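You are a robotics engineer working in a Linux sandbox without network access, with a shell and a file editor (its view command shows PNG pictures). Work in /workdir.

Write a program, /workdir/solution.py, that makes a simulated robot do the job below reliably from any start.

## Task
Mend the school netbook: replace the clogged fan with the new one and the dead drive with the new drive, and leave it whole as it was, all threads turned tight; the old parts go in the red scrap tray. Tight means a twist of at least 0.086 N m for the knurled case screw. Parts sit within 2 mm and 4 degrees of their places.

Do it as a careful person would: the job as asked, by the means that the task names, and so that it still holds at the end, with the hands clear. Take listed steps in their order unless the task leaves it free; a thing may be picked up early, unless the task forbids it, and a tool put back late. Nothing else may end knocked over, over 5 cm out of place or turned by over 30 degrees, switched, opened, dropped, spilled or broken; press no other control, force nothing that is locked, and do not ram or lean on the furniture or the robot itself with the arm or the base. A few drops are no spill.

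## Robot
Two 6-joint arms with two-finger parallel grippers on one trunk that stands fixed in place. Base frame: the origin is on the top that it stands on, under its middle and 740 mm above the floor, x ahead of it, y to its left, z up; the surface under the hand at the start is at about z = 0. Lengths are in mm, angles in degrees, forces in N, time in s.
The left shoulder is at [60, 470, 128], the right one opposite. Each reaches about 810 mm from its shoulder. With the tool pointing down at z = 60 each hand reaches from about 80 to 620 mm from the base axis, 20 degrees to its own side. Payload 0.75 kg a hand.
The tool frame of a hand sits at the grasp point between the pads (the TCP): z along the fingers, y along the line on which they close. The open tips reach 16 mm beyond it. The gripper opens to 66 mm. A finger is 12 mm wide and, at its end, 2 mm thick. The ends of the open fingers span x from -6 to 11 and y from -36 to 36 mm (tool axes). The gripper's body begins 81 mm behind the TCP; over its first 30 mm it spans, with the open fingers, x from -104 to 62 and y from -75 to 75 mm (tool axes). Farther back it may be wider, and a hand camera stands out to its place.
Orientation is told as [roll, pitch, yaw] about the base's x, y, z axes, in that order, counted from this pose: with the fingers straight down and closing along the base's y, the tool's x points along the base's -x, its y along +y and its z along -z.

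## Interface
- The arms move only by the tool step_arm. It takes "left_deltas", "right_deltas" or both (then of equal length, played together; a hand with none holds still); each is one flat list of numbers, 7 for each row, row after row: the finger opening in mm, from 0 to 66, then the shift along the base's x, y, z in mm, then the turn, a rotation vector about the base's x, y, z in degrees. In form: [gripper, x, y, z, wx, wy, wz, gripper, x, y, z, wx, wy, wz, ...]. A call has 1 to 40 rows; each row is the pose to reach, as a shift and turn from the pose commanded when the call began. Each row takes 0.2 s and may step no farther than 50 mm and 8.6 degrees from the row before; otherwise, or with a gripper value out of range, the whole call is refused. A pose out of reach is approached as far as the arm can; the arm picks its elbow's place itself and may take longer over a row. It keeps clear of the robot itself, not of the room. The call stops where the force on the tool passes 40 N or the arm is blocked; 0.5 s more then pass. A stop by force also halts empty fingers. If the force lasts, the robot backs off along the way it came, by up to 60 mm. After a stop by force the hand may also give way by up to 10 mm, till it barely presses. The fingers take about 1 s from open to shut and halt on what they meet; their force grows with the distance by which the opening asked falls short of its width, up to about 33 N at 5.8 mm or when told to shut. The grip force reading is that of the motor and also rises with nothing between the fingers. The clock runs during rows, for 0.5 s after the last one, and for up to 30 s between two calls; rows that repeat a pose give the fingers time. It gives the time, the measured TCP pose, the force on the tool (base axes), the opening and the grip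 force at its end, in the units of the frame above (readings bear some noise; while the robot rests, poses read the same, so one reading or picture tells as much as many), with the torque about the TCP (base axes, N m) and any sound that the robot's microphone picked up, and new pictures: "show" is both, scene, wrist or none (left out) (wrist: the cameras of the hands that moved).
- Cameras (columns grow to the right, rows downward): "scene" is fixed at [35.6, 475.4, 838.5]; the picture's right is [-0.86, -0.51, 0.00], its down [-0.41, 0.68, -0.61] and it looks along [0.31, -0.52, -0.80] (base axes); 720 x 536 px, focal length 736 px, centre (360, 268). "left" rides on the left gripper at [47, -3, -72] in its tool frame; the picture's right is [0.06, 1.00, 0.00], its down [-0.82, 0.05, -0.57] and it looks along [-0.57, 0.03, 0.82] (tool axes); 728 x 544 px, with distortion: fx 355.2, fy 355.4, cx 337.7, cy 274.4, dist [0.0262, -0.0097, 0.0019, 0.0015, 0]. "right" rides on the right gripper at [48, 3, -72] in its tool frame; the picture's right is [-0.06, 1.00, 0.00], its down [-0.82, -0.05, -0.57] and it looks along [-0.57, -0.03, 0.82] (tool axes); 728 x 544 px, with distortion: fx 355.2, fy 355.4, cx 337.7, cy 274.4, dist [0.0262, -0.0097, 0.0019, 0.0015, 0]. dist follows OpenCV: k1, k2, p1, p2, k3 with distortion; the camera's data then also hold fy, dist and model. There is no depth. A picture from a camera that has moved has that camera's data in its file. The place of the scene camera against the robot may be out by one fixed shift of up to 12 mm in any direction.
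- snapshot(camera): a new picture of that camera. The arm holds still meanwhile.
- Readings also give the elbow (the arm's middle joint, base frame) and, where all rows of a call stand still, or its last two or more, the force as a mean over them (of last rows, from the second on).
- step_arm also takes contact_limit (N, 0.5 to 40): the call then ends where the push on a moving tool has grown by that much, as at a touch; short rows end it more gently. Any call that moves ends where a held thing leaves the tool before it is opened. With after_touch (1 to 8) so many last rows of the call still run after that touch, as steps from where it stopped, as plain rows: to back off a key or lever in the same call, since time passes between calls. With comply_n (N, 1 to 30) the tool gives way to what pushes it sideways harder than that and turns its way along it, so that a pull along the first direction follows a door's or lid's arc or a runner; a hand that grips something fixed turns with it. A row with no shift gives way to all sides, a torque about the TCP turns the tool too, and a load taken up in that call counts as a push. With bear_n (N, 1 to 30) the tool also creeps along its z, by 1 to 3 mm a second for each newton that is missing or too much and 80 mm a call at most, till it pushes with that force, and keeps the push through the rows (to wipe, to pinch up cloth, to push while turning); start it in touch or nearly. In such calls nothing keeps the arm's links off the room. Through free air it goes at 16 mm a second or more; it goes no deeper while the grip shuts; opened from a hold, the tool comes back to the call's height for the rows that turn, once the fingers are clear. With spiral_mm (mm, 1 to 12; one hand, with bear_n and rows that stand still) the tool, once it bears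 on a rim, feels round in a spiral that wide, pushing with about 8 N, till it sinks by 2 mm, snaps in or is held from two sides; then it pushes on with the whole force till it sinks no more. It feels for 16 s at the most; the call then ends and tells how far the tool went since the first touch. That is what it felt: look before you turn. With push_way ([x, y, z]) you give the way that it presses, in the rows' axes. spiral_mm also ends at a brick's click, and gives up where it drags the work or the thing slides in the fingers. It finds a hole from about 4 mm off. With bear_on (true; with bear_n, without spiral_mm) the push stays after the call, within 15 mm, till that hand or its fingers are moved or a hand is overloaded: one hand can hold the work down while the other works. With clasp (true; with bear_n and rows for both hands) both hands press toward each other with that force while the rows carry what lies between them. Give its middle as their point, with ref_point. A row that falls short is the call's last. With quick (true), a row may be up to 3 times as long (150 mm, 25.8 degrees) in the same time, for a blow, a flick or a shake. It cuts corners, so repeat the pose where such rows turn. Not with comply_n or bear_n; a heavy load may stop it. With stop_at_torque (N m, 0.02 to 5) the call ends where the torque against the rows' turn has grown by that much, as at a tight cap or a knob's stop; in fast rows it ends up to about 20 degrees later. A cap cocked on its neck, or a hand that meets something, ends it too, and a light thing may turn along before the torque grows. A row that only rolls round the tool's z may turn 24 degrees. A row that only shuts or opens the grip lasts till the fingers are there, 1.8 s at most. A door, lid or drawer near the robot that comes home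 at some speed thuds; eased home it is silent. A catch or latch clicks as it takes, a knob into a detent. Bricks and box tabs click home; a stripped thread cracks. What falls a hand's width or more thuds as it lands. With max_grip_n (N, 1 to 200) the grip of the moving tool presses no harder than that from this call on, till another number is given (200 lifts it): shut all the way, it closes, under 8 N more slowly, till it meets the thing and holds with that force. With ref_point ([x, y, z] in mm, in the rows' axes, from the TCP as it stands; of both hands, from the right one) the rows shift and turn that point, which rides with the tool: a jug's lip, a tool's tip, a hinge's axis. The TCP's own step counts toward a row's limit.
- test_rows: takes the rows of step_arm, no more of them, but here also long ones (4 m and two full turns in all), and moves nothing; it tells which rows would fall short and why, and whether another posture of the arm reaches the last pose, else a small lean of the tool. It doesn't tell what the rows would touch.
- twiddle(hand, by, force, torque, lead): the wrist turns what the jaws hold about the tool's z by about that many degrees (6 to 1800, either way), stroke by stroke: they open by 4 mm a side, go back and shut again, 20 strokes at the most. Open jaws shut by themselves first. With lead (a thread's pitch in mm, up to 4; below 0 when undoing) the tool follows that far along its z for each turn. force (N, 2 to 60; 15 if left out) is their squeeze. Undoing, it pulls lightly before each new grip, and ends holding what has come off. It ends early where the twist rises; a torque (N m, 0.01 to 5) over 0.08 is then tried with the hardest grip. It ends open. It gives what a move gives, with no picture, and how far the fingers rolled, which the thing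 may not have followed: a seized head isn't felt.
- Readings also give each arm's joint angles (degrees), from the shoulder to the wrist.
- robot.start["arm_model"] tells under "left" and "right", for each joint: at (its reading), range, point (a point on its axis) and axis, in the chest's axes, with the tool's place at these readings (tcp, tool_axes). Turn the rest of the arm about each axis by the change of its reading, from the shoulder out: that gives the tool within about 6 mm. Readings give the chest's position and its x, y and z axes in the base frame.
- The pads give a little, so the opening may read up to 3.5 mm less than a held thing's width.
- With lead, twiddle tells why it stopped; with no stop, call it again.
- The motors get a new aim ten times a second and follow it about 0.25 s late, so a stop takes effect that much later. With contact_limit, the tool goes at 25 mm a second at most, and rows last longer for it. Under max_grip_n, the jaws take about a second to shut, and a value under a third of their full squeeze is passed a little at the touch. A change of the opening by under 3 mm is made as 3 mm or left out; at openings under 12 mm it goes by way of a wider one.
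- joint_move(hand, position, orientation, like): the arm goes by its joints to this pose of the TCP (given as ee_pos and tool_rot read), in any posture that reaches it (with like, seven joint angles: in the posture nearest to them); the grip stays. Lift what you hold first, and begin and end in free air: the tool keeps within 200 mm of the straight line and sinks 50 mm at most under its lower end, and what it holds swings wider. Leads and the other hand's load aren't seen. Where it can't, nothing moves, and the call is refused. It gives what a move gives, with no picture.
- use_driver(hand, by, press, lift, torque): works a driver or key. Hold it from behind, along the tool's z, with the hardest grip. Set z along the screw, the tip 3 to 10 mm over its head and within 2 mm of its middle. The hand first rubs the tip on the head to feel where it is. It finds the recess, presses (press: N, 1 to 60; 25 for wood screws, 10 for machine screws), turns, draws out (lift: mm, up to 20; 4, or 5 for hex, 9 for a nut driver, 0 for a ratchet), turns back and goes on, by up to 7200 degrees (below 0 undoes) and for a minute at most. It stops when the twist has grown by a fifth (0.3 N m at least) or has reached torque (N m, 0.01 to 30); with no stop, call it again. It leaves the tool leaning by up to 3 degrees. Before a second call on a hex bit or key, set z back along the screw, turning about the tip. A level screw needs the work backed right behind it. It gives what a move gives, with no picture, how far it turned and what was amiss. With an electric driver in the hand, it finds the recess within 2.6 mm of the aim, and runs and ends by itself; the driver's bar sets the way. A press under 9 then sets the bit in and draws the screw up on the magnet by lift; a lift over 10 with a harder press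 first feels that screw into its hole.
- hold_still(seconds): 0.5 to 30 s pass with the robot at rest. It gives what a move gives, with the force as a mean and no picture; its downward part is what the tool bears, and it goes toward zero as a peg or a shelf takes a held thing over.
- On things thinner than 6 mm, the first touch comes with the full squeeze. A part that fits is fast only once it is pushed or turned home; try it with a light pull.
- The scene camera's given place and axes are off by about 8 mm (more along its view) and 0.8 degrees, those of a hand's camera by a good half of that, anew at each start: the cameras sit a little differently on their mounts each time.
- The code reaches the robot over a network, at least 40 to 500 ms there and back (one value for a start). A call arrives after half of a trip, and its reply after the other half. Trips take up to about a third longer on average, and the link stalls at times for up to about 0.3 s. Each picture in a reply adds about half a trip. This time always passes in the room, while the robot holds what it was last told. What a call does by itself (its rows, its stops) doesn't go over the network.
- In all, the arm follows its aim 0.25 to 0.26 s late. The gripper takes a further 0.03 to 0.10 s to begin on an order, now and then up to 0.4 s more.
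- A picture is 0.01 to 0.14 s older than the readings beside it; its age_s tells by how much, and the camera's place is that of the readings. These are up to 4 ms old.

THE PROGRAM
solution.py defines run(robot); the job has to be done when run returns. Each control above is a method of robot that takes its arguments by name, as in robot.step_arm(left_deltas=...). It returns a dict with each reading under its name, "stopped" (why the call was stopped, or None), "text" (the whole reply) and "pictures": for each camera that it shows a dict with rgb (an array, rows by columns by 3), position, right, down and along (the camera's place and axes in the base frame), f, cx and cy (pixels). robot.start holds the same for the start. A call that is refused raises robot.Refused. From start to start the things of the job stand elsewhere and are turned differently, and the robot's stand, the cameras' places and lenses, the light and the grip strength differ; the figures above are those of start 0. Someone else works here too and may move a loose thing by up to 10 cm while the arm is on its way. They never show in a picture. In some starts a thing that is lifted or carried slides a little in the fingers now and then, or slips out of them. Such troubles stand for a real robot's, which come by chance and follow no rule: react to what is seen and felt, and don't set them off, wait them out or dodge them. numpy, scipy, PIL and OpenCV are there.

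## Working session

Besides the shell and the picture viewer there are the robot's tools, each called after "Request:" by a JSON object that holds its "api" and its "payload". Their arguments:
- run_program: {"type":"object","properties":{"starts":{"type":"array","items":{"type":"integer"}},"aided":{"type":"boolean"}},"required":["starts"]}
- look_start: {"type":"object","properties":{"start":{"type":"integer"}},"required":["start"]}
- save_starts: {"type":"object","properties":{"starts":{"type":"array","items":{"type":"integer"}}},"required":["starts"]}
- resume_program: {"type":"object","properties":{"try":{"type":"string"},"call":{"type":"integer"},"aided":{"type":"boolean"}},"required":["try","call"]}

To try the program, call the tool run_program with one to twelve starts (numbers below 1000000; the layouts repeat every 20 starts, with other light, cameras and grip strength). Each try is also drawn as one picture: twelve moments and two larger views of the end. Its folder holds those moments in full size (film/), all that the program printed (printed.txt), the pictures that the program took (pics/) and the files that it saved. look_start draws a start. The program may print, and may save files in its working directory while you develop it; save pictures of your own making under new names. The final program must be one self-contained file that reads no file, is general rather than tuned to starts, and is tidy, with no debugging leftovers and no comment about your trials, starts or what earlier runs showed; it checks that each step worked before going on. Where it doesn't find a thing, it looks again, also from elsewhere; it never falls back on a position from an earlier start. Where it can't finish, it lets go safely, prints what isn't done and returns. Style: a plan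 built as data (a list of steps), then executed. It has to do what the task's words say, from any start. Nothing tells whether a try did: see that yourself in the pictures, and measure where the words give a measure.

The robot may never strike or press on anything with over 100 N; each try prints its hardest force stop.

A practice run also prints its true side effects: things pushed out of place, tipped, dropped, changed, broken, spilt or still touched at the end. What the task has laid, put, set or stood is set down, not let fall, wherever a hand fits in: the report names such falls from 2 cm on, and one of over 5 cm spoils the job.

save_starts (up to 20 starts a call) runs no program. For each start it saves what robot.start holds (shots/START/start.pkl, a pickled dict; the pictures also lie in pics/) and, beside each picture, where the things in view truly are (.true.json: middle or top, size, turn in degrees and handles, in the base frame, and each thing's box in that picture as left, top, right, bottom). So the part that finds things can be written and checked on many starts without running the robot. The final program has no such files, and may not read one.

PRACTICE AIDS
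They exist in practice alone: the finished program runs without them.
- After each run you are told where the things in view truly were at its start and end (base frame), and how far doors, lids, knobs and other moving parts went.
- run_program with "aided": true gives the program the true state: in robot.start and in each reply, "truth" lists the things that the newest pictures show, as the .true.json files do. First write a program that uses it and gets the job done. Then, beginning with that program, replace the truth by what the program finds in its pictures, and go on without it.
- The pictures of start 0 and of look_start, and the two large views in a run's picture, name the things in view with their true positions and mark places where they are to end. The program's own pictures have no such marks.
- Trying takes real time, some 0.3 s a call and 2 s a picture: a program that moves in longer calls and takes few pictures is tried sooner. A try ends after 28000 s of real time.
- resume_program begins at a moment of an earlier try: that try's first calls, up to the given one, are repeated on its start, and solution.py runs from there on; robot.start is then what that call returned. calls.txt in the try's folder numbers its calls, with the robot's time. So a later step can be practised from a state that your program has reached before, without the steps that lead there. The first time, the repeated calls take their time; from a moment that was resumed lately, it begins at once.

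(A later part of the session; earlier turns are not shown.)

```bash
cd /workdir; cat src/30_model.py src/40_arm.py
```

```text
# ---------------------------------------------------------------- the gripper as its camera sees it

TIP = 15.2


def finger_edges(width, side):
    """Near edge, tip and far edge of one finger's silhouette, as functions of the tool's z."""
    def near(z):
        return np.array([9.26 + 0.208 * (11 - z), side * (width / 2 + 3.79 + 0.43 * (11 - z)), z])

    def far(z):
        return np.array([-2.8 - 0.362 * (11 - z), side * (width / 2 + 0.31 + 0.1 * (11 - z)), z])

    def tip(x):
        return np.array([x, side * (width / 2 - 0.07), TIP])
    return near, tip, far


def finger_outline(width):
    rows = []
    for side in (-1, 1):
        near, tip, far = finger_edges(width, side)
        for a, b, step in ((near(-17), near(10), 1.5), (tip(7), tip(0), 0.5), (far(10), far(-40), 2.0)):
            rows.append(line(a, b, DARK, 0.02, step) if side > 0 else line(b, a, DARK, 0.02, step))
    return np.vstack(rows)


def finger_mask(view, tool, width):
    mask = np.zeros_like(view.hidden)
    for side in (-1, 1):
        near, tip, far = finger_edges(width, side)
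        out = np.array([0, side * 90.0, 0])
        corners = np.array([near(-31) + out, near(-31), near(TIP), tip(8.4), tip(-1.3), far(-75), far(-75) + out])
        rim = np.vstack([np.linspace(a, b, 12) for a, b in zip(corners, np.roll(corners, -1, 0))])
        polygon = np.rint(view.project(moved(tool, rim))).astype(np.int32)
        cv2.fillPoly(mask, [polygon], 1)
        cv2.polylines(mask, [polygon], True, 1, 5)
    return mask


def behind(eye, points, frame, bounds):
    """Which points a box, given by its bounds in a frame, hides from the eye."""
    eye, points = moved(inv(frame), eye), moved(inv(frame), points)
    way = points - eye
    way = np.where(np.abs(way) < 1e-6, 1e-6, way)
    hits = (np.reshape(bounds, (3, 2)).T[:, None] - eye) / way
    enter, leave = hits.min(0).max(1), hits.max(0).min(1)
    return (enter < leave) & (leave > 0) & (enter < 1 - 0.3 / np.linalg.norm(way, axis=1))


# ---------------------------------------------------------------- the arms

JOINTS = [0, 1, 3, 4, 5, 6]
STIFFNESS = np.array([0.75, 4.6, 3.96, 0.18, 0.65, 0.18])
SCATTER = np.array([0.07, 0.08, 0.08, 0.08, 0.08, 0.15])
FINGERTIPS = (3.5, 0.0, TIP)
OPEN = 66.0


class Trouble(Exception):
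    """A step did not work out."""


def difference(a, b):
    """Shift and turn that take pose b to pose a."""
    return np.r_[a[:3, 3] - b[:3, 3], turn_vector(a[:3, :3] @ b[:3, :3].T)]


def shifted(a, x=0.0, y=0.0, z=0.0):
    return pose((x, y, z)) @ a


class Arm:
    """The joint chain as it is told, and its true form as the hand's pictures reveal it.

    The true form has a small twist at the base and at each link, and one more at the tool that
    holds only near the last picture. A Kalman filter keeps these twists.
    """

    def __init__(self, model, chest):
        frames = [chest @ pose(model["point"][0])]
        for j in JOINTS:
            z = np.array(model["axis"][j]) / np.linalg.norm(model["axis"][j])
            x = np.cross(z, np.eye(3)[np.argmin(np.abs(z))])
            x /= np.linalg.norm(x)
            frames.append(chest @ pose(model["point"][j], np.c_[x, np.cross(z, x), z]))
        tool = chest @ pose(model["tcp"], Rotation.from_matrix(np.array(model["tool_axes"]).T).as_matrix())
        self.links = [frames[0]] + [inv(a) @ b for a, b in zip(frames, frames[1:] + [tool])]
        self.zero = np.array(model["at"])[JOINTS]
        self.limits = np.array(model["range"])[JOINTS]
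        self.base = np.eye(4)
        self.twists = np.zeros((8, 6))
        sigma = np.tile([0.35, 0.35, 0.35, 0.07, 0.07, 0.07], (8, 1))
        sigma[0] = [16, 16, 3, 0.5, 0.5, 1.5]
        sigma[1:7, 5] = [0.4, 0.4, 0.4, 3, 3, 3]
        self.local = sigma[7] ** 2
        self.cov = np.diag(sigma.ravel() ** 2)
        self.bends = [np.eye(4)] * 8
        self.spin = np.sign(frames[-1][:3, 2] @ tool[:3, 2])

    @property
    def shoulder(self):
        return self.chain(self.zero, True)[0][:3, 3]

    def chain(self, angles, true):
        """The frames of the base, the six joints and the tool."""
        frames, at = [], self.base if true else np.eye(4)
        for k, link in enumerate(self.links):
            at = at @ link
            if 1 <= k <= 6:
                angle = np.radians(angles[k - 1] - self.zero[k - 1])
                c, s = np.cos(angle), np.sin(angle)
                at = at @ np.array([[c, -s, 0, 0], [s, c, 0, 0], [0, 0, 1, 0], [0, 0, 0, 1]])
            if true:
                at = at @ self.bends[k]
            frames.append(at)
        return frames

    def tool(self, angles, true=True):
        return self.chain(angles, true)[-1]

    def solve(self, goal, angles, true=True):
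        """Joint angles near the given ones for this pose, or None."""
        angles = np.array(angles, float)
        for _ in range(40):
            frames = np.array(self.chain(angles, true))
            error = difference(goal, frames[-1])
            if np.abs(error).max() < 0.005:
                return angles
            axes, levers = frames[1:7, :3, 2], frames[-1, :3, 3] - frames[1:7, :3, 3]
            jacobian = np.vstack([np.cross(axes, levers).T * np.pi / 180, axes.T])
            step = np.linalg.lstsq(jacobian, error, rcond=1e-4)[0]
            angles += step * min(1, 20 / np.abs(step).max())
        return None

    def posture(self, goal):
        """The joint angles with the elbow up and the wrist unflipped that give this pose, or None."""
        way = [p[:2, 3] - (self.base @ self.links[0])[:2, 3] for p in (self.tool(self.zero), goal)]
        swing = wrap(np.degrees(np.arctan2(way[1][1], way[1][0]) - np.arctan2(way[0][1], way[0][0])))
        guess = np.array([self.zero[0] + swing * self.spin, 15, 90, 0, 75, 0])
        relative = self.tool(guess)[:3, :3].T @ goal[:3, :3]
        guess[5] = self.spin * np.degrees(np.arctan2(relative[1, 0] - relative[0, 1], relative[0, 0] + relative[1, 1]))
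        angles = self.solve(goal, guess)
        if angles is not None:
            angles[5] = wrap(angles[5])
        return angles

    def effect(self, angles, point):
        """Shift of a point of the tool, and turn of the tool, for a degree of each joint."""
        frames = np.array(self.chain(angles, True))
        axes, levers = frames[1:7, :3, 2], moved(frames[-1], point) - frames[1:7, :3, 3]
        return np.vstack([np.cross(axes, levers).T * np.pi / 180, axes.T])

    def reach(self, angles):
        return np.linalg.norm(self.tool(angles, False)[:2, 3] - self.links[0][:2, 3])

    def stiction(self, angles):
        """How far each command has to lead its joint before the joint follows."""
        return np.array([0.28, 0.0016 * max(self.reach(angles), 300), 0.48, 0.12, 0.1, 0.35])

    def order(self, angles):
        """The pose to ask for so that the arm, sagging under its own weight, aims at these angles."""
        return self.tool(angles - np.array([0, 0.0022 * self.reach(angles), 0.55, 0, 0, 0]), False)

    def sensitivity(self, angles):
        frames = self.chain(angles, True)
        return np.hstack([adjoint(inv(frames[-1]) @ frame) for frame in frames])

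    def doubt(self, angles):
        """Covariance of the tool's pose, in the tool's frame."""
        jacobian = self.sensitivity(angles)
        return jacobian @ self.cov @ jacobian.T

    def learn(self, angles, seen, information):
        """Takes in a sighting of the tool's pose, whose information matrix is in the tool's frame."""
        before = self.twists.ravel().copy()
        for _ in range(3):
            jacobian = self.sensitivity(angles)
            miss = to_twist(inv(self.tool(angles)) @ seen) + jacobian @ (self.twists.ravel() - before)
            gain = self.cov @ jacobian.T @ np.linalg.solve(
                np.eye(6) + information @ jacobian @ self.cov @ jacobian.T, information)
            self.twists = (before + gain @ miss).reshape(8, 6)
            self.bends = [from_twist(twist) for twist in self.twists]
        self.cov = self.cov - gain @ jacobian @ self.cov
        self.cov = (self.cov + self.cov.T) / 2

    def fade(self, keep):
        self.twists[7] *= keep
        self.bends[7] = from_twist(self.twists[7])
        self.cov[42:] *= keep
        self.cov[:, 42:] *= keep
        self.cov[42:, 42:] += np.diag(self.local) * (1 - keep ** 2)


class Hand:
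    """Moves one hand through true poses in the bench frame, making up for the joints' stiction.

    The lead is how far each joint's command lies ahead of the joint.
    """

    def __init__(self, robot, name):
        self.robot, self.name = robot, name
        self.side = 1 if name == "left" else -1
        start = robot.start
        self.arm = Arm(start["arm_model"][name], pose(start["chest position"], np.array(start["chest axes"]).T))
        self.angles = self.arm.zero
        self.lead = np.zeros(6)
        self.grip = OPEN
        self.load = None
        self.read(start)
        view = View(start["pictures"][name])
        self.mount = inv(self.arm.tool(self.angles, False)) @ view.told
        fingers = Fit(view, finger_outline(self.width), inv(self.mount), spread(4, 0.5, self.mount))
        if fingers.share > 0.5:
            self.mount = inv(fingers.at)

    @property
    def at(self):
        return self.arm.tool(self.angles)

    @property
    def wrist(self):
        """How far the last joint has rolled the tool, clockwise."""
        return self.angles[5] * self.arm.spin

    def read(self, reply):
        name = self.name
        self.reply = reply
        told = pose(reply[name + "_ee_pos"],
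                    Rotation.from_euler("xyz", reply[name + "_tool_rot"], degrees=True).as_matrix() @ DOWN)
        coarse = np.array(reply[name + "_joint angles"])[JOINTS]
        fine = self.arm.solve(told, coarse, False)
        angles = coarse if fine is None else fine
        self.arm.fade(0.9 * np.exp(-np.abs(angles - self.angles).max() / 10))
        self.angles = angles
        self.width = reply[name + "_width"]

    def step(self, rows, **options):
        """One call of the robot. Tells why it was stopped, if it was."""
        try:
            self.read(self.robot.step_arm(**{self.name + "_deltas": np.ravel(rows).round(4).tolist()}, **options))
        except self.robot.Refused as refusal:
            raise Trouble(f"a move of the {self.name} hand was refused: {refusal}") from refusal
        stopped = self.reply["stopped"]
        if stopped:
            self.lead = np.zeros(6)
        if self.load and (self.width < self.load.width - 5 or "left the tool" in (stopped or "")):
            part, self.load = self.load, None
            part.put(part.at, None)
            part.astray = True
            raise Trouble(f"the {part.name} slipped out of the {self.name} hand")
        return stopped

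    def play(self, commands, loaded=False, **options):
        """One call through these commanded joint angles."""
        origin = self.arm.order(self.angles + self.lead)
        stopped = self.step([[self.grip, *difference(self.arm.order(command), origin)] for command in commands], **options)
        if not stopped:
            self.lead = commands[-1] - self.angles
        if not loaded:
            self.lead = self.free_lead()
        return stopped

    def free_lead(self):
        stiction = self.arm.stiction(self.angles)
        return np.clip(self.lead, -stiction, stiction)

    def easing(self, command):
        """Commands in short steps from the present one to this one, which is then held."""
        begin = self.angles + self.lead
        way = difference(self.arm.tool(command, False), self.arm.tool(begin, False))
        count = int(max(np.linalg.norm(way[:3]) / 12, np.linalg.norm(way[3:]) / 4)) + 1
        return [begin + (command - begin) * min(k / count, 1) for k in range(1, count + 2)]

    def path(self, at, angles, goal, pace):
        """Poses on the straight line to the goal, rolling the way that the wrist has room for."""
        relative = at[:3, :3].T @ goal[:3, :3]
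        roll = np.degrees(np.arctan2(relative[1, 0] - relative[0, 1], relative[0, 0] + relative[1, 1]))
        end = self.arm.posture(goal)
        if end is not None:
            roll += 360 * np.round((end[5] - angles[5]) * self.arm.spin / 360 - roll / 360)
        lean = turn_vector(relative @ turn((0, 0, -roll)))
        shift = goal[:3, 3] - at[:3, 3]
        count = int(np.ceil(max(np.linalg.norm(shift) / pace, np.hypot(np.linalg.norm(lean), roll) / 6.5) - 0.01))
        return [pose(at[:3, 3] + share * shift, at[:3, :3] @ turn(share * lean) @ turn((0, 0, share * roll)))
                for share in np.linspace(0, 1, max(count, 1) + 1)[1:]]

    def move(self, *goals, pace=30.0, rest=1, **options):
        """Straight lines through these poses; pace is in mm a row."""
        commands, at, angles, lead = [], self.at, self.angles, self.free_lead()
        for goal in goals:
            for at in self.path(at, angles, goal, pace):
                station = self.arm.solve(at, angles)
                if station is None:
                    raise Trouble(f"the {self.name} hand can't reach {goal[:3, 3].round()}")
                step = station - angles
                lead = lead + (np.sign(step) * self.arm.stiction(station) - lead) * np.clip(np.abs(step) / 0.1, 0, 1) ** 2
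                angles = station
                commands.append(station + lead)
        if np.abs(self.lead - self.free_lead()).max() > 0.3:
            commands[:1] = self.easing(commands[0])[:-1]
        commands += commands[-1:] * rest
        while len(commands) > 40:
            if self.play(commands[:24], loaded=True):
                return self.reply["stopped"]
            commands = commands[24:]
        return self.play(commands, **options)

    def fingers(self, opening):
        self.grip = float(opening)
        self.step([[self.grip, 0, 0, 0, 0, 0, 0]] * 2)

    def relax(self):
        """Takes the leads back, so that the hand neither presses nor creeps."""
        self.play(self.easing(self.angles))

    def miss(self, goal, point=FINGERTIPS):
        """The shift of a point of the tool, and the turn, that would take the tool to the goal."""
        at = self.at
        return np.r_[moved(goal, point) - moved(at, point), difference(goal, at)[3:]]

    def nudge(self, goal, point, tolerance):
        """One small step, made with those joints that bring the most gain for their scatter."""
        effect = self.arm.effect(self.angles, point) / tolerance[:, None]
        wanted = self.miss(goal, point) / tolerance
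        lead, stiction = self.free_lead(), self.arm.stiction(self.angles)
        choices = []
        for used in itertools.product((0, 1), repeat=6):
            step = np.linalg.lstsq(effect * used, wanted, rcond=1e-6)[0] * used
            scatter = (SCATTER ** 2 + (0.1 * (np.sign(step) * stiction - lead)) ** 2) * used
            choices.append((((effect @ step - wanted) ** 2).sum() + 0.7 * (effect ** 2 @ scatter).sum(), step))
        step = min(choices[1:], key=lambda choice: choice[0])[1]
        return self.play(self.easing(self.angles + step + np.where(step != 0, np.sign(step) * stiction, 0.7 * lead)))

    def settle(self, goal, point=FINGERTIPS, aside=0.7, height=1.2, lean=1.0, twist=0.8, tries=14):
        """Corrects until a point of the tool is where it would be at the goal."""
        tolerance = np.array([aside, aside, height, lean, lean, twist])
        for count in range(tries + 1):
            miss = self.miss(goal, point) / tolerance
            worst = max(np.hypot(*miss[:2]), abs(miss[2]), np.hypot(*miss[3:5]), abs(miss[5]))
            if worst < 1 + 0.1 * max(0, count - tries / 2):
                return True
            far = np.abs(self.miss(goal, point)[:3]).max() > 6
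            if count == tries or (self.move(goal, pace=10) if far else self.nudge(goal, point, tolerance)):
                return False

    def exert(self, force):
        """Pushes with this force on what the fingertips touch; it stays so until the hand is moved."""
        lead = self.arm.effect(self.angles, FINGERTIPS)[:3].T @ force * 0.18 / np.pi / STIFFNESS
        lead += self.arm.stiction(self.angles) * np.clip(lead / 0.1, -1, 1)
        return self.play(self.easing(self.angles + lead), loaded=True)

    def push(self, goal):
        """The force that the leads give on the straight way to the goal, beyond what the joints' friction takes."""
        way = self.miss(goal)[:3]
        step = np.linalg.solve(self.arm.effect(self.angles, FINGERTIPS), np.r_[way / np.linalg.norm(way), 0, 0, 0])
        return STIFFNESS * (self.lead - np.sign(step) * self.arm.stiction(self.angles)) @ np.radians(step) * 1000

    def drag(self, goal, way, most, step=3.0, point=FINGERTIPS):
        """Works up (way 1) or down (-1) to a goal, asking a little more each time, until it stalls against the most."""
        beyond, before = shifted(goal, z=100 * way), None
        for _ in range(60):
            miss = self.miss(goal, point)
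            left = way * miss[2]
            if left < 0.5:
                return True
            if before is not None and before - left < 1 and self.push(beyond) > most:
                break
            miss -= np.clip(miss, -0.25, 0.25)
            miss[2] = way * min(left, step)
            effect = self.arm.effect(self.angles, point)
            lead = self.lead
            if before is None:
                lead = np.clip(np.linalg.solve(effect, [0, 0, way, 0, 0, 0]) / 0.02, -1, 1) * self.arm.stiction(self.angles)
            before = left
            if self.play(self.easing(self.angles + np.linalg.solve(effect, miss) + lead), loaded=True):
                break
        return False

    def roll(self, by, advance=0.0, pace=22.0, regrip=None, **options):
        """Turns the tool clockwise about its own z while it advances along it; pace is in degrees a row.

        With regrip, the fingers are shut for the turn, then open that wide and turn back.
        """
        count = int(abs(by) / pace) + 1
        shares = np.arange(count + 1) / count
        axis = self.arm.order(self.angles + self.lead)[:3, 2]
        rows = [[0 if regrip else self.grip, *axis * advance * share, *axis * by * share] for share in [*shares, 1]]
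        if regrip:
            rows += [[regrip, *axis * advance, *axis * by * share] for share in [*shares[::-1], 0]]
        return self.step(rows, **options)
```

```bash
cd /workdir; cat src/50_things.py src/60_bench.py
```

```text
# ---------------------------------------------------------------- the things of the job
# The bench frame has its origin on the table under the netbook's cleats, x away from the robot.
# A part's own frame lies in the middle of its underside. Bodies are boxes: x0, x1, y0, y1, z0, z1.

BOARD_TOP, FITTINGS_TOP = 12.0, 22.0
BOARD = np.vstack([box(-154.3, 144, -379, 379, BOARD_TOP, BLUE, 0.6, 12),
                   box(-146.9, 136.8, -371.9, 371.9, BOARD_TOP, STRIPE, 0.1, 10, 10),
                   line((-108.9, 42, 21.9), (-108.9, -42, 21.9), LIGHT, 0.3, 5),
                   *[ring(-89.9, y, 22.15, radius, kind, 0.1, 16)
                     for y in (190.1, 245.1) for radius, kind in ((8.55, LIGHT), (3.97, DARK))]])
BOARD_BODIES = [(-154, 144, -379, 379, 0, 11.5), (-108.5, 108.5, -50, 50, 0, 21.5), (-30, 30, -142, 142, 0, 21.5),
                (-98.4, -81.4, 181.6, 198.6, 0, 21.5), (-98.4, -81.4, 236.6, 253.6, 0, 21.5)]
NETBOOK = np.vstack([box(-99, 99, -131.8, 131.8, 47.6, LIGHT, 1.0, 10, 15),
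                     box(46.05, 90, -95, 95, 49.6, DARK, 0.2, 4, 2),
                     box(79, 88, -60, 80, 31.7, DARK, 0.2, 5, sides="n"),
                     box(-87.9, 40.95, -117.9, 117.9, 47.85, GROOVE, 0.25, 4, 3),
                     box(-75, 25, -88, 88, 47, DARK, 0.1, 3.5, 2),
                     *[ring(-68, y, 47, 2, DARK, 0.1, 10) for y in (-103, 103)]])
NETBOOK_BODIES = [(-97, 97, -130, 130, 12, 31), (-97, -76, -130, 130, 12, 46), (26, 45, -130, 130, 12, 46),
                  (91, 97, -130, 130, 12, 47), (-97, 97, 96, 130, 12, 46), (-97, 97, -130, -96, 12, 46)]
COVER = np.vstack([*[line((-39, y, 2.9), (-20, y, 2.9), GROOVE, 0.2, 6) for y in range(24, 73, 4)],
                   *[line((-41.5, y + 1, 2.9), (-41.5, y - 1, 2.9), DARK, 0.5) for y in range(24, 73, 4)],
                   *[line((-17, y - 1, 2.9), (-17, y + 1, 2.9), DARK, 0.1) for y in range(24, 73, 4)],
                   box(-7.6, 7.6, -54.6, 54.6, 13.7, ANY, 0.4, 4, 4.5)])
COVER_SEAM = box(-64.5, 64.75, -118.05, 118.05, 3, GROOVE, 0.2, 4, 3)
COVER_EDGE = box(-64, 64, -117.5, 117.5, 3, ANY, 0.2, 3, 3)
COVER_ENDS = box(-64, 64, -117.5, 117.5, 3, ANY, 0.2, 3, 3, "rl")
BATTERY = box(-20, 20, -85, 85, 30.5, DARK, 0.1, 3)
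BATTERY_EDGE = box(-26.6, 26.6, -93.9, 93.9, 29.5, LIGHT, 0.6, 8, 6)
SCREW = np.vstack([ring(0, 0, 18.3, 7.35, LIGHT, 0.15), ring(0, 0, 17.3, 8.85, DARK, 0.25),
                   ring(0, 0, 8.5, 8.75, DARK, 0.25)])
SCREW_SIDES = np.vstack([line((0, 8.8, 8.5), (0, 8.8, 17.3), DARK, 0.25, 1.7),
                         line((0, -8.8, 17.3), (0, -8.8, 8.5), DARK, 0.25, 1.7),
                         line((0, 1.9, 0), (0, 1.9, 7.5), ANY, 0.25, 1.8), line((0, -1.9, 7.5), (0, -1.9, 0), ANY, 0.25, 1.8)])
HEAD = np.array([0, 0, 13.0])
SCREW_BODIES = [(-a, a, -b, b, 8.6, 17.2) for a, b in ((8.3, 2.2), (7.4, 4.3), (6.1, 6.1), (4.3, 7.4), (2.2, 8.3))]
FAN = np.vstack([ring(0, -5, 9.85, 15.8, DARK, 0.1, 28), ring(0, -5, 9.85, 7, LIGHT, 0.3, 14),
                 box(-25.05, 25.05, -26, 18, 9.85, LIGHT, 0.12, 3, 4, "nrf")])
FAN_FINS = np.vstack([line((22, 18.1, 9.85), (-22, 18.1, 9.85), LIGHT, 0.2),
                      line((-22, 18.1, 9.85), (22, 18.1, 9.85), RED, 0.5)])
DRIVE = np.vstack([box(-26.7, 26.7, -35.6, 35.6, 7.9, LIGHT, 0.25, 3.5, 3),
                   box(-17, 17, -41.5, -37.4, 6.9, RED, 0.3)])
DEAD_LABEL = np.vstack([box(10, 23, -30, 30, 7.9, DARK, 0.1, 3.5),
                        box(-23, 10, -30, 30, 7.9, LIGHT, 0.1, 3.5, 1, "nrl")])
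NEW_LABEL = box(10.3, 23.1, -30.2, 29.8, 8, BLUE, 0.2, 3)
TRAY = box(-55.4, 55.4, -80.5, 80.5, 21, RED, 1.5, 6, 10)
TRAY_BODIES = [(-54, -52, -78, 78, 0, 19), (52, 54, -78, 78, 0, 19), (-53, 53, -79, -77, 0, 19), (-53, 53, 77, 79, 0, 19)]
GRIPPER_BODIES = [(-30, 25, -48, 48, -81, -15), (30, 72, -25, 25, -81, -60), (-104, 62, -75, 75, -200, -81)]


def gripper_bodies(width):
    half = width / 2
    return [(-2, 9, -half - 4, half + 4, 5, TIP), (-12, 15, -half - 13, half + 13, -15, 5), *GRIPPER_BODIES]


Site = namedtuple("Site", "base place depth play push pull")
Site.__doc__ = """A place for a part, in the frame of a base thing: how deep the part sinks into it and how far off
it may lie there (mm), and how hard it is pushed in and pulled out at the most (N)."""
SITES = {
    "battery bay": Site("netbook", flat(62.5, 0, 32), 18, 1.8, 20, 35),
    "cover recess": Site("netbook", flat(-23.5, 0, 47), 3, 1.8, 8, 8),
    "fan pocket": Site("netbook", flat(-25, 50, 36), 6, 1.8, 7, 10),
    "drive pocket": Site("netbook", flat(-25, -34.85, 36), 6, 1.8, 7, 10),
    "left hole": Site("netbook", flat(-68, 103, 46.8), 3.2, 2, 4, 10),
    "right hole": Site("netbook", flat(-68, -103, 46.8), 3.2, 2, 4, 10),
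    "near holder": Site("board", flat(-89.9, 190.1, 14.8), 7.3, 2.5, 4, 8),
    "far holder": Site("board", flat(-89.9, 245.1, 14.8), 7.3, 2.5, 4, 8),
    "fan pedestal": Site("board", flat(65, -200, 20), 0, 10, 3, 10),
    "drive pedestal": Site("board", flat(65, -301.7, 20), 0, 10, 3, 10),
    "tray's left half": Site("tray", flat(0, 42, 4), 0, 10, 3, 10),
    "tray's right half": Site("tray", flat(0, -30, 4), 0, 10, 3, 10),
    "board's free corner": Site("board", flat(-68, -265, BOARD_TOP), 0, 10, 3, 10),
    "middle of the table": Site("table", flat(-205, 535, 0), 0, 10, 3, 10),
    "table": Site("table", flat(-228, 300, 0, 20), 0, 10, 3, 15),
}
THREAD, PITCH = 4.8, 0.8


class Thing:
    """Something on the bench: how it looks, what it hides, and where it is thought to be.

    Its place is given in the frame of its holder, which is a hand, another thing or, if None, the bench.
    """

    def __init__(self, name, outline, bodies, place, loose=None, seated=None, held=None):
        self.name, self.bodies, self.place, self.holder = name, bodies, place, None
        self.astray, self.doubt = False, RESTING
        self.looks = [outline if extra is None else np.vstack([outline, extra]) for extra in (loose, seated, held)]

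    @property
    def at(self):
        return self.place if self.holder is None else self.holder.at @ self.place

    @property
    def middle(self):
        return moved(self.at, np.reshape(self.bodies, (-1, 3, 2)).mean((0, 2)))

    @property
    def outline(self):
        loose, seated, held = self.looks
        return loose if self.holder is None else seated if self.holder.name == "netbook" else held

    def seen_from(self, eye):
        """The outline for an eye at this point of the thing's own frame."""
        return self.outline

    def put(self, at, holder):
        self.place = at if holder is None else inv(holder.at) @ at
        self.holder = holder


class Part(Thing):
    """A thing that the hands move. It is gripped across its x at some height, with some room for the open fingers."""

    def __init__(self, name, outline, bodies, site, width, room, grip_height, **looks):
        super().__init__(name, outline, bodies, SITES[site].place, **looks)
        self.site, self.width, self.grip_height = SITES[site], width, grip_height
        self.opening = min(OPEN, width + room)

    @property
    def top(self):
        return moved(self.at, self.outline[:, :3])[:, 2].max()


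class Screw(Part):
    """A knurled screw, with the holder in which it waits. Its outline changes with the side that it shows."""

    def __init__(self, name, site, stand):
        super().__init__(name, SCREW, SCREW_BODIES, site, 17, 13, 10.8)
        self.stand = SITES[stand]
        self.place = shifted(self.place, z=-THREAD)

    def seen_from(self, eye):
        x, y, z = eye - HEAD
        aside = np.hypot(x, y)
        cap, top, bottom = SCREW.reshape(3, -1, 8).copy()
        near = cap[:, :2] @ (x, y) > 0
        cap[near, 2] -= 0.8 * aside / np.hypot(aside, z)
        if z < 0:
            rims = np.vstack([top[near], bottom[~near]]) * (1, 1, 1, -1, -1, -1, 1, 1)
        else:
            far = top[~near] if z > 0.6 * aside else top[:0]
            cap[~near, 6] = LIGHT if z > 0.6 * aside else ANY
            rims = np.vstack([cap, far, bottom[near]])
        sides = SCREW_SIDES[(SCREW_SIDES[:, 2] > 8.5) | ((8.5 - SCREW_SIDES[:, 2]) * aside > 8.8 * z)]
        return np.vstack([rims, placed(flat(0, 0, 0, np.degrees(np.arctan2(y, x))), sides[:len(sides) * (aside > 0.4 * abs(z))])])


def tipped(middle, yaw, angle):
    """The pose of a screw whose head's middle is here, turned by yaw and then tipped about its x."""
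    return pose(middle, turn((0, 0, yaw)) @ turn((angle, 0, 0))) @ pose(-HEAD)


LIES = {180: 5.3, 90: 8.8, 42: 9.2}  # how far a fallen screw is tipped, and how high its head's middle then lies


def things():
    fan = dict(bodies=[(-25, 25, -26, 25, 0, 6)], width=50, room=8, grip_height=1.8)
    drive = dict(bodies=[(-26, 26, -35, 35, 0, 6.5)], width=54, room=8, grip_height=1.8)
    found = {thing.name: thing for thing in [
        Thing("table", np.zeros((0, 8)), [], np.eye(4)),
        Thing("board", BOARD, BOARD_BODIES, np.eye(4)),
        Thing("netbook", NETBOOK, NETBOOK_BODIES, np.eye(4)),
        Thing("tray", TRAY, TRAY_BODIES, flat(45, 260, BOARD_TOP)),
        Part("cover", COVER, [(-65.5, 65.5, -119, 119, -0.5, 2.6), (-7, 7, -54, 54, 0, 13)], "cover recess",
             16, 20, 4.8, loose=COVER_EDGE, seated=COVER_SEAM, held=COVER_ENDS),
        Part("battery", BATTERY, [(-28, 29, -96, 96, 17, 28.5), (-15, 26, -93, 93, 0, 18)], "battery bay",
             54, 12, 20, loose=BATTERY_EDGE, held=BATTERY_EDGE),
        Screw("left screw", "left hole", "far holder"),
        Screw("right screw", "right hole", "near holder"),
        Part("clogged fan", FAN, site="fan pocket", **fan),
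        Part("dead drive", np.vstack([DRIVE, DEAD_LABEL]), site="drive pocket", **drive),
        Part("new fan", np.vstack([FAN, FAN_FINS]), site="fan pedestal", **fan),
        Part("new drive", np.vstack([DRIVE, NEW_LABEL]), site="drive pedestal", **drive)]}
    for part in found.values():
        if isinstance(part, Part) and part.site.base == "netbook":
            part.holder = found["netbook"]
    return found


# ---------------------------------------------------------------- looking

class Bench:
    """The two hands, the things, and the pictures that tie them together."""

    def __init__(self, robot):
        self.robot = robot
        self.hands = {name: Hand(robot, name) for name in ("left", "right")}
        self.things = things()
        self.netbook = self.things["netbook"]
        self.scene_camera = None
        self.working = None

    def where(self, site):
        return self.things[site.base].at @ site.place

    def showing(self, group, view, frame):
        """The samples of these things, in the given frame, that nothing hides from the view's camera."""
        eye = view.camera[:3, 3]
        outline = np.vstack([placed(thing.at, thing.seen_from(moved(inv(thing.at), eye))) for thing in group])
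        bodies = [(thing.at, body) for thing in self.things.values() for body in thing.bodies]
        bodies += [(hand.at, body) for hand in self.hands.values() if hand is not view.hand
                   for body in gripper_bodies(hand.width)]
        hidden = np.any([behind(eye, outline[:, :3], *body) for body in bodies], axis=0)
        return placed(inv(frame), outline[~hidden])

    def with_riders(self, thing):
        return [other for other in self.things.values() if thing in (other, other.holder)]

    def fit_landmarks(self, view, cov):
        """Lays the board and the netbook on a view whose camera has this covariance in the bench frame."""
        netbook = self.showing(self.with_riders(self.netbook), view, np.eye(4))
        netbook[:, 7] += 0.15
        outline = np.vstack([self.showing([self.things["board"]], view, np.eye(4)), netbook])
        return Fit(view, outline, inv(view.camera), cov)

    def find_board(self):
        """Finds the board in a scene picture and tells the arms roughly where it is."""
        view, fits = self.scene(), []
        for guess in candidates(view, view.told, BOARD[BOARD[:, 6] == BLUE], (330, 0, 0), 220, range(-45, 46, 3), 3, 3.0):
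            view.camera = inv(guess) @ view.told
            fits.append(self.fit_landmarks(view, spread((8, 8, 10), (0.8, 0.8, 1.5))))
        fit = max(fits, key=lambda each: len(each.agreeing))
        if fit.share < 0.35:
            return False
        self.scene_camera = inv(fit.at)
        bench = view.told @ fit.at
        for hand in self.hands.values():
            hand.arm.base = inv(flat(*bench[:2, 3], 0, heading(bench)))
        return True

    def scene(self):
        view = View(self.robot.snapshot(camera="scene")["pictures"]["scene"])
        view.hand, view.camera = None, self.scene_camera
        return view

    def view(self, hand):
        """A picture by this hand, from which the hand learns where it truly is."""
        view = View(self.robot.snapshot(camera=hand.name)["pictures"][hand.name])
        view.hidden = finger_mask(view, inv(hand.mount), hand.width)
        view.hand, view.camera = hand, hand.at @ hand.mount
        fit = self.fit_landmarks(view, carried(2 * hand.arm.doubt(hand.angles) + spread(0.3, 0.1), hand.at))
        view.fixed = fit.share > 0.55 and len(fit.agreeing) > 20
        if view.fixed:
            seen = inv(fit.at) @ inv(hand.mount)
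            hand.arm.learn(hand.angles, seen, adjoint(seen).T @ fit.information @ adjoint(seen))
            view.camera = hand.at @ hand.mount
        return view

    def fit(self, view, thing, cov):
        """Lays a thing, with what rides on it, on a view; cov is that of its pose in its own frame."""
        return Fit(view, self.showing(self.with_riders(thing), view, thing.at), inv(view.camera) @ thing.at, cov)

    def sight(self, view, thing, cov, share=0.6):
        """Corrects a thing's place from a view. Tells whether it was seen."""
        fit = self.fit(view, thing, cov)
        seen = fit.share > share and len(fit.agreeing) >= min(24, 0.5 * len(thing.outline))
        if seen:
            thing.put(view.camera @ fit.at, thing.holder)
        return seen

    def ground(self, points, without, margin=0.0):
        """The height of what lies under these points, or within a margin of them, but for one thing."""
        heights = np.zeros(len(points))
        for thing in self.things.values():
            for body in thing.bodies * (thing is not without):
                corners = moved(thing.at, cloud([body], np.inf))
                low, high = corners.min(0), corners.max(0)
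                over = np.all((points[:, :2] > low[:2] - margin) & (points[:, :2] < high[:2] + margin), axis=1)
                heights[over] = np.maximum(heights[over], high[2])
        return heights

    def screw_guesses(self, view, screw, centre, radius):
        """The sites of the screws, and the poses on the ground round a centre in which a screw meets the most edges."""
        grey = cv2.GaussianBlur(view.smooth.mean(-1), (0, 0), 2.0)
        slope = np.dstack(np.gradient(grey)[::-1]) / (grey[..., None] + 25)
        slope /= np.linalg.norm(slope, axis=2, keepdims=True) + 0.02
        tile = np.array(list(itertools.product(range(-14, 15, 2), repeat=2)))
        lies = [tipped((0, 0, height), yaw, angle) for angle, height in LIES.items()
                for yaw in range(0, 360, 20 if angle < 180 else 360)]
        to_camera, found = inv(view.camera), []
        for offset in itertools.product(range(-radius, radius + 15, 30), repeat=2):
            spots = centre[:2] + offset + tile
            spots = np.c_[spots, self.ground(spots, screw)]
            local = moved(to_camera, spots)
            spots = spots[view.clear(view.project(local)) & (local[:, 2] > 40)]
            scored = []
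            for lie in lies if len(spots) else ():
                at = to_camera @ pose(spots.mean(0)) @ lie
                outline = screw.seen_from(inv(at)[:3, 3])
                pixels = view.project(moved(to_camera, spots[:, None] + moved(lie, outline[:, :3])))
                response = (view.sample(pixels, slope) * across(view, outline, at)[1]).sum(-1) * view.clear(pixels)
                kinds = outline[:, 6]
                score = np.select([kinds == DARK, kinds == LIGHT], [-response, response], np.abs(response) - 0.2).mean(1)
                scored.append((score.max(), pose(spots[score.argmax()]) @ lie))
            found += sorted(scored, key=lambda each: -each[0])[:3]
        sites = [self.where(site) for name, site in SITES.items() if name.endswith(("hole", "holder"))]
        return [at for at in sites if np.abs(at[:2, 3] - centre[:2]).max() < radius + 15] + [at for _, at in sorted(found, key=lambda each: -each[0])[:12]]

    def recognise(self, view, thing, centre, radius):
        """Looks for a thing anywhere round a centre, however it is turned. Tells whether it was found."""
        if isinstance(thing, Screw):
            guesses = [(at, self.along_sight(view, at, 2) + TOPPLED) for at in self.screw_guesses(view, thing, centre, radius)]
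        else:
            guesses = [(at, self.along_sight(view, at, 10) + FALLEN) for level in (6, 20, 42) for at in candidates(
                view, view.camera, thing.outline, (*centre[:2], level), radius, range(0, 360, 5))]
        eye = view.camera[:3, 3]
        twins = [other for other in self.things.values() if other.bodies is thing.bodies and other is not thing]
        best, score = None, 0
        for guess, cov in guesses:
            outline = thing.seen_from(moved(inv(guess), eye))
            fit = Fit(view, outline, inv(view.camera) @ guess, cov)
            at = view.camera @ fit.at
            sight = moved(at @ inv(thing.at), thing.middle) - eye
            taken = any(np.linalg.norm(np.cross(sight, twin.middle - eye)) < 12 * np.linalg.norm(sight) for twin in twins)
            enough = len(fit.agreeing) > max(0.4 * len(outline), 22) and fit.share > 0.7
            if enough and len(fit.agreeing) * fit.share > score and not taken and -6 < at[2, 3] < 75:
                best, score = at, len(fit.agreeing) * fit.share
        if best is not None:
            thing.put(best, None)
        return best is not None

    @staticmethod
    def along_sight(view, at, deviation):
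        """Covariance of a pose whose distance from the camera is in doubt."""
        way = np.r_[moved(inv(at), view.camera[:3, 3]), 0, 0, 0]
        return np.outer(way, way) * deviation ** 2 / (way @ way)

    def look(self, hand):
        """A view by this hand, with the netbook's place in its cleats brought up to date."""
        view = self.view(hand)
        fit = self.fit(view, self.netbook, NUDGED)
        if fit.share > 0.6 and len(fit.agreeing) > 60 and hand.load is not self.things["cover"]:
            self.netbook.place = view.camera @ fit.at
        return view


NUDGED = spread((0.6, 0.6, 0.001), (0.001, 0.001, 0.25))
RESTING = spread((2.5, 2.5, 0.6), (0.4, 0.4, 2.5))
GRIPPED = spread((0.3, 1.0, 0.6), (0.5, 0.3, 0.25))
RISEN = spread((0.3, 0.3, 3.0), 0.3)
STILL = spread(0.1, 0.1)
SLID = spread((0.3, 1.2, 3.0), (4.0, 0.4, 0.25))
FALLEN = spread(2.5, (4, 4, 3))
TOPPLED = spread(1.2, (7, 7, 0.1), pose(HEAD))
LET_GO = spread((2, 2, 1.5), 1.5)
```

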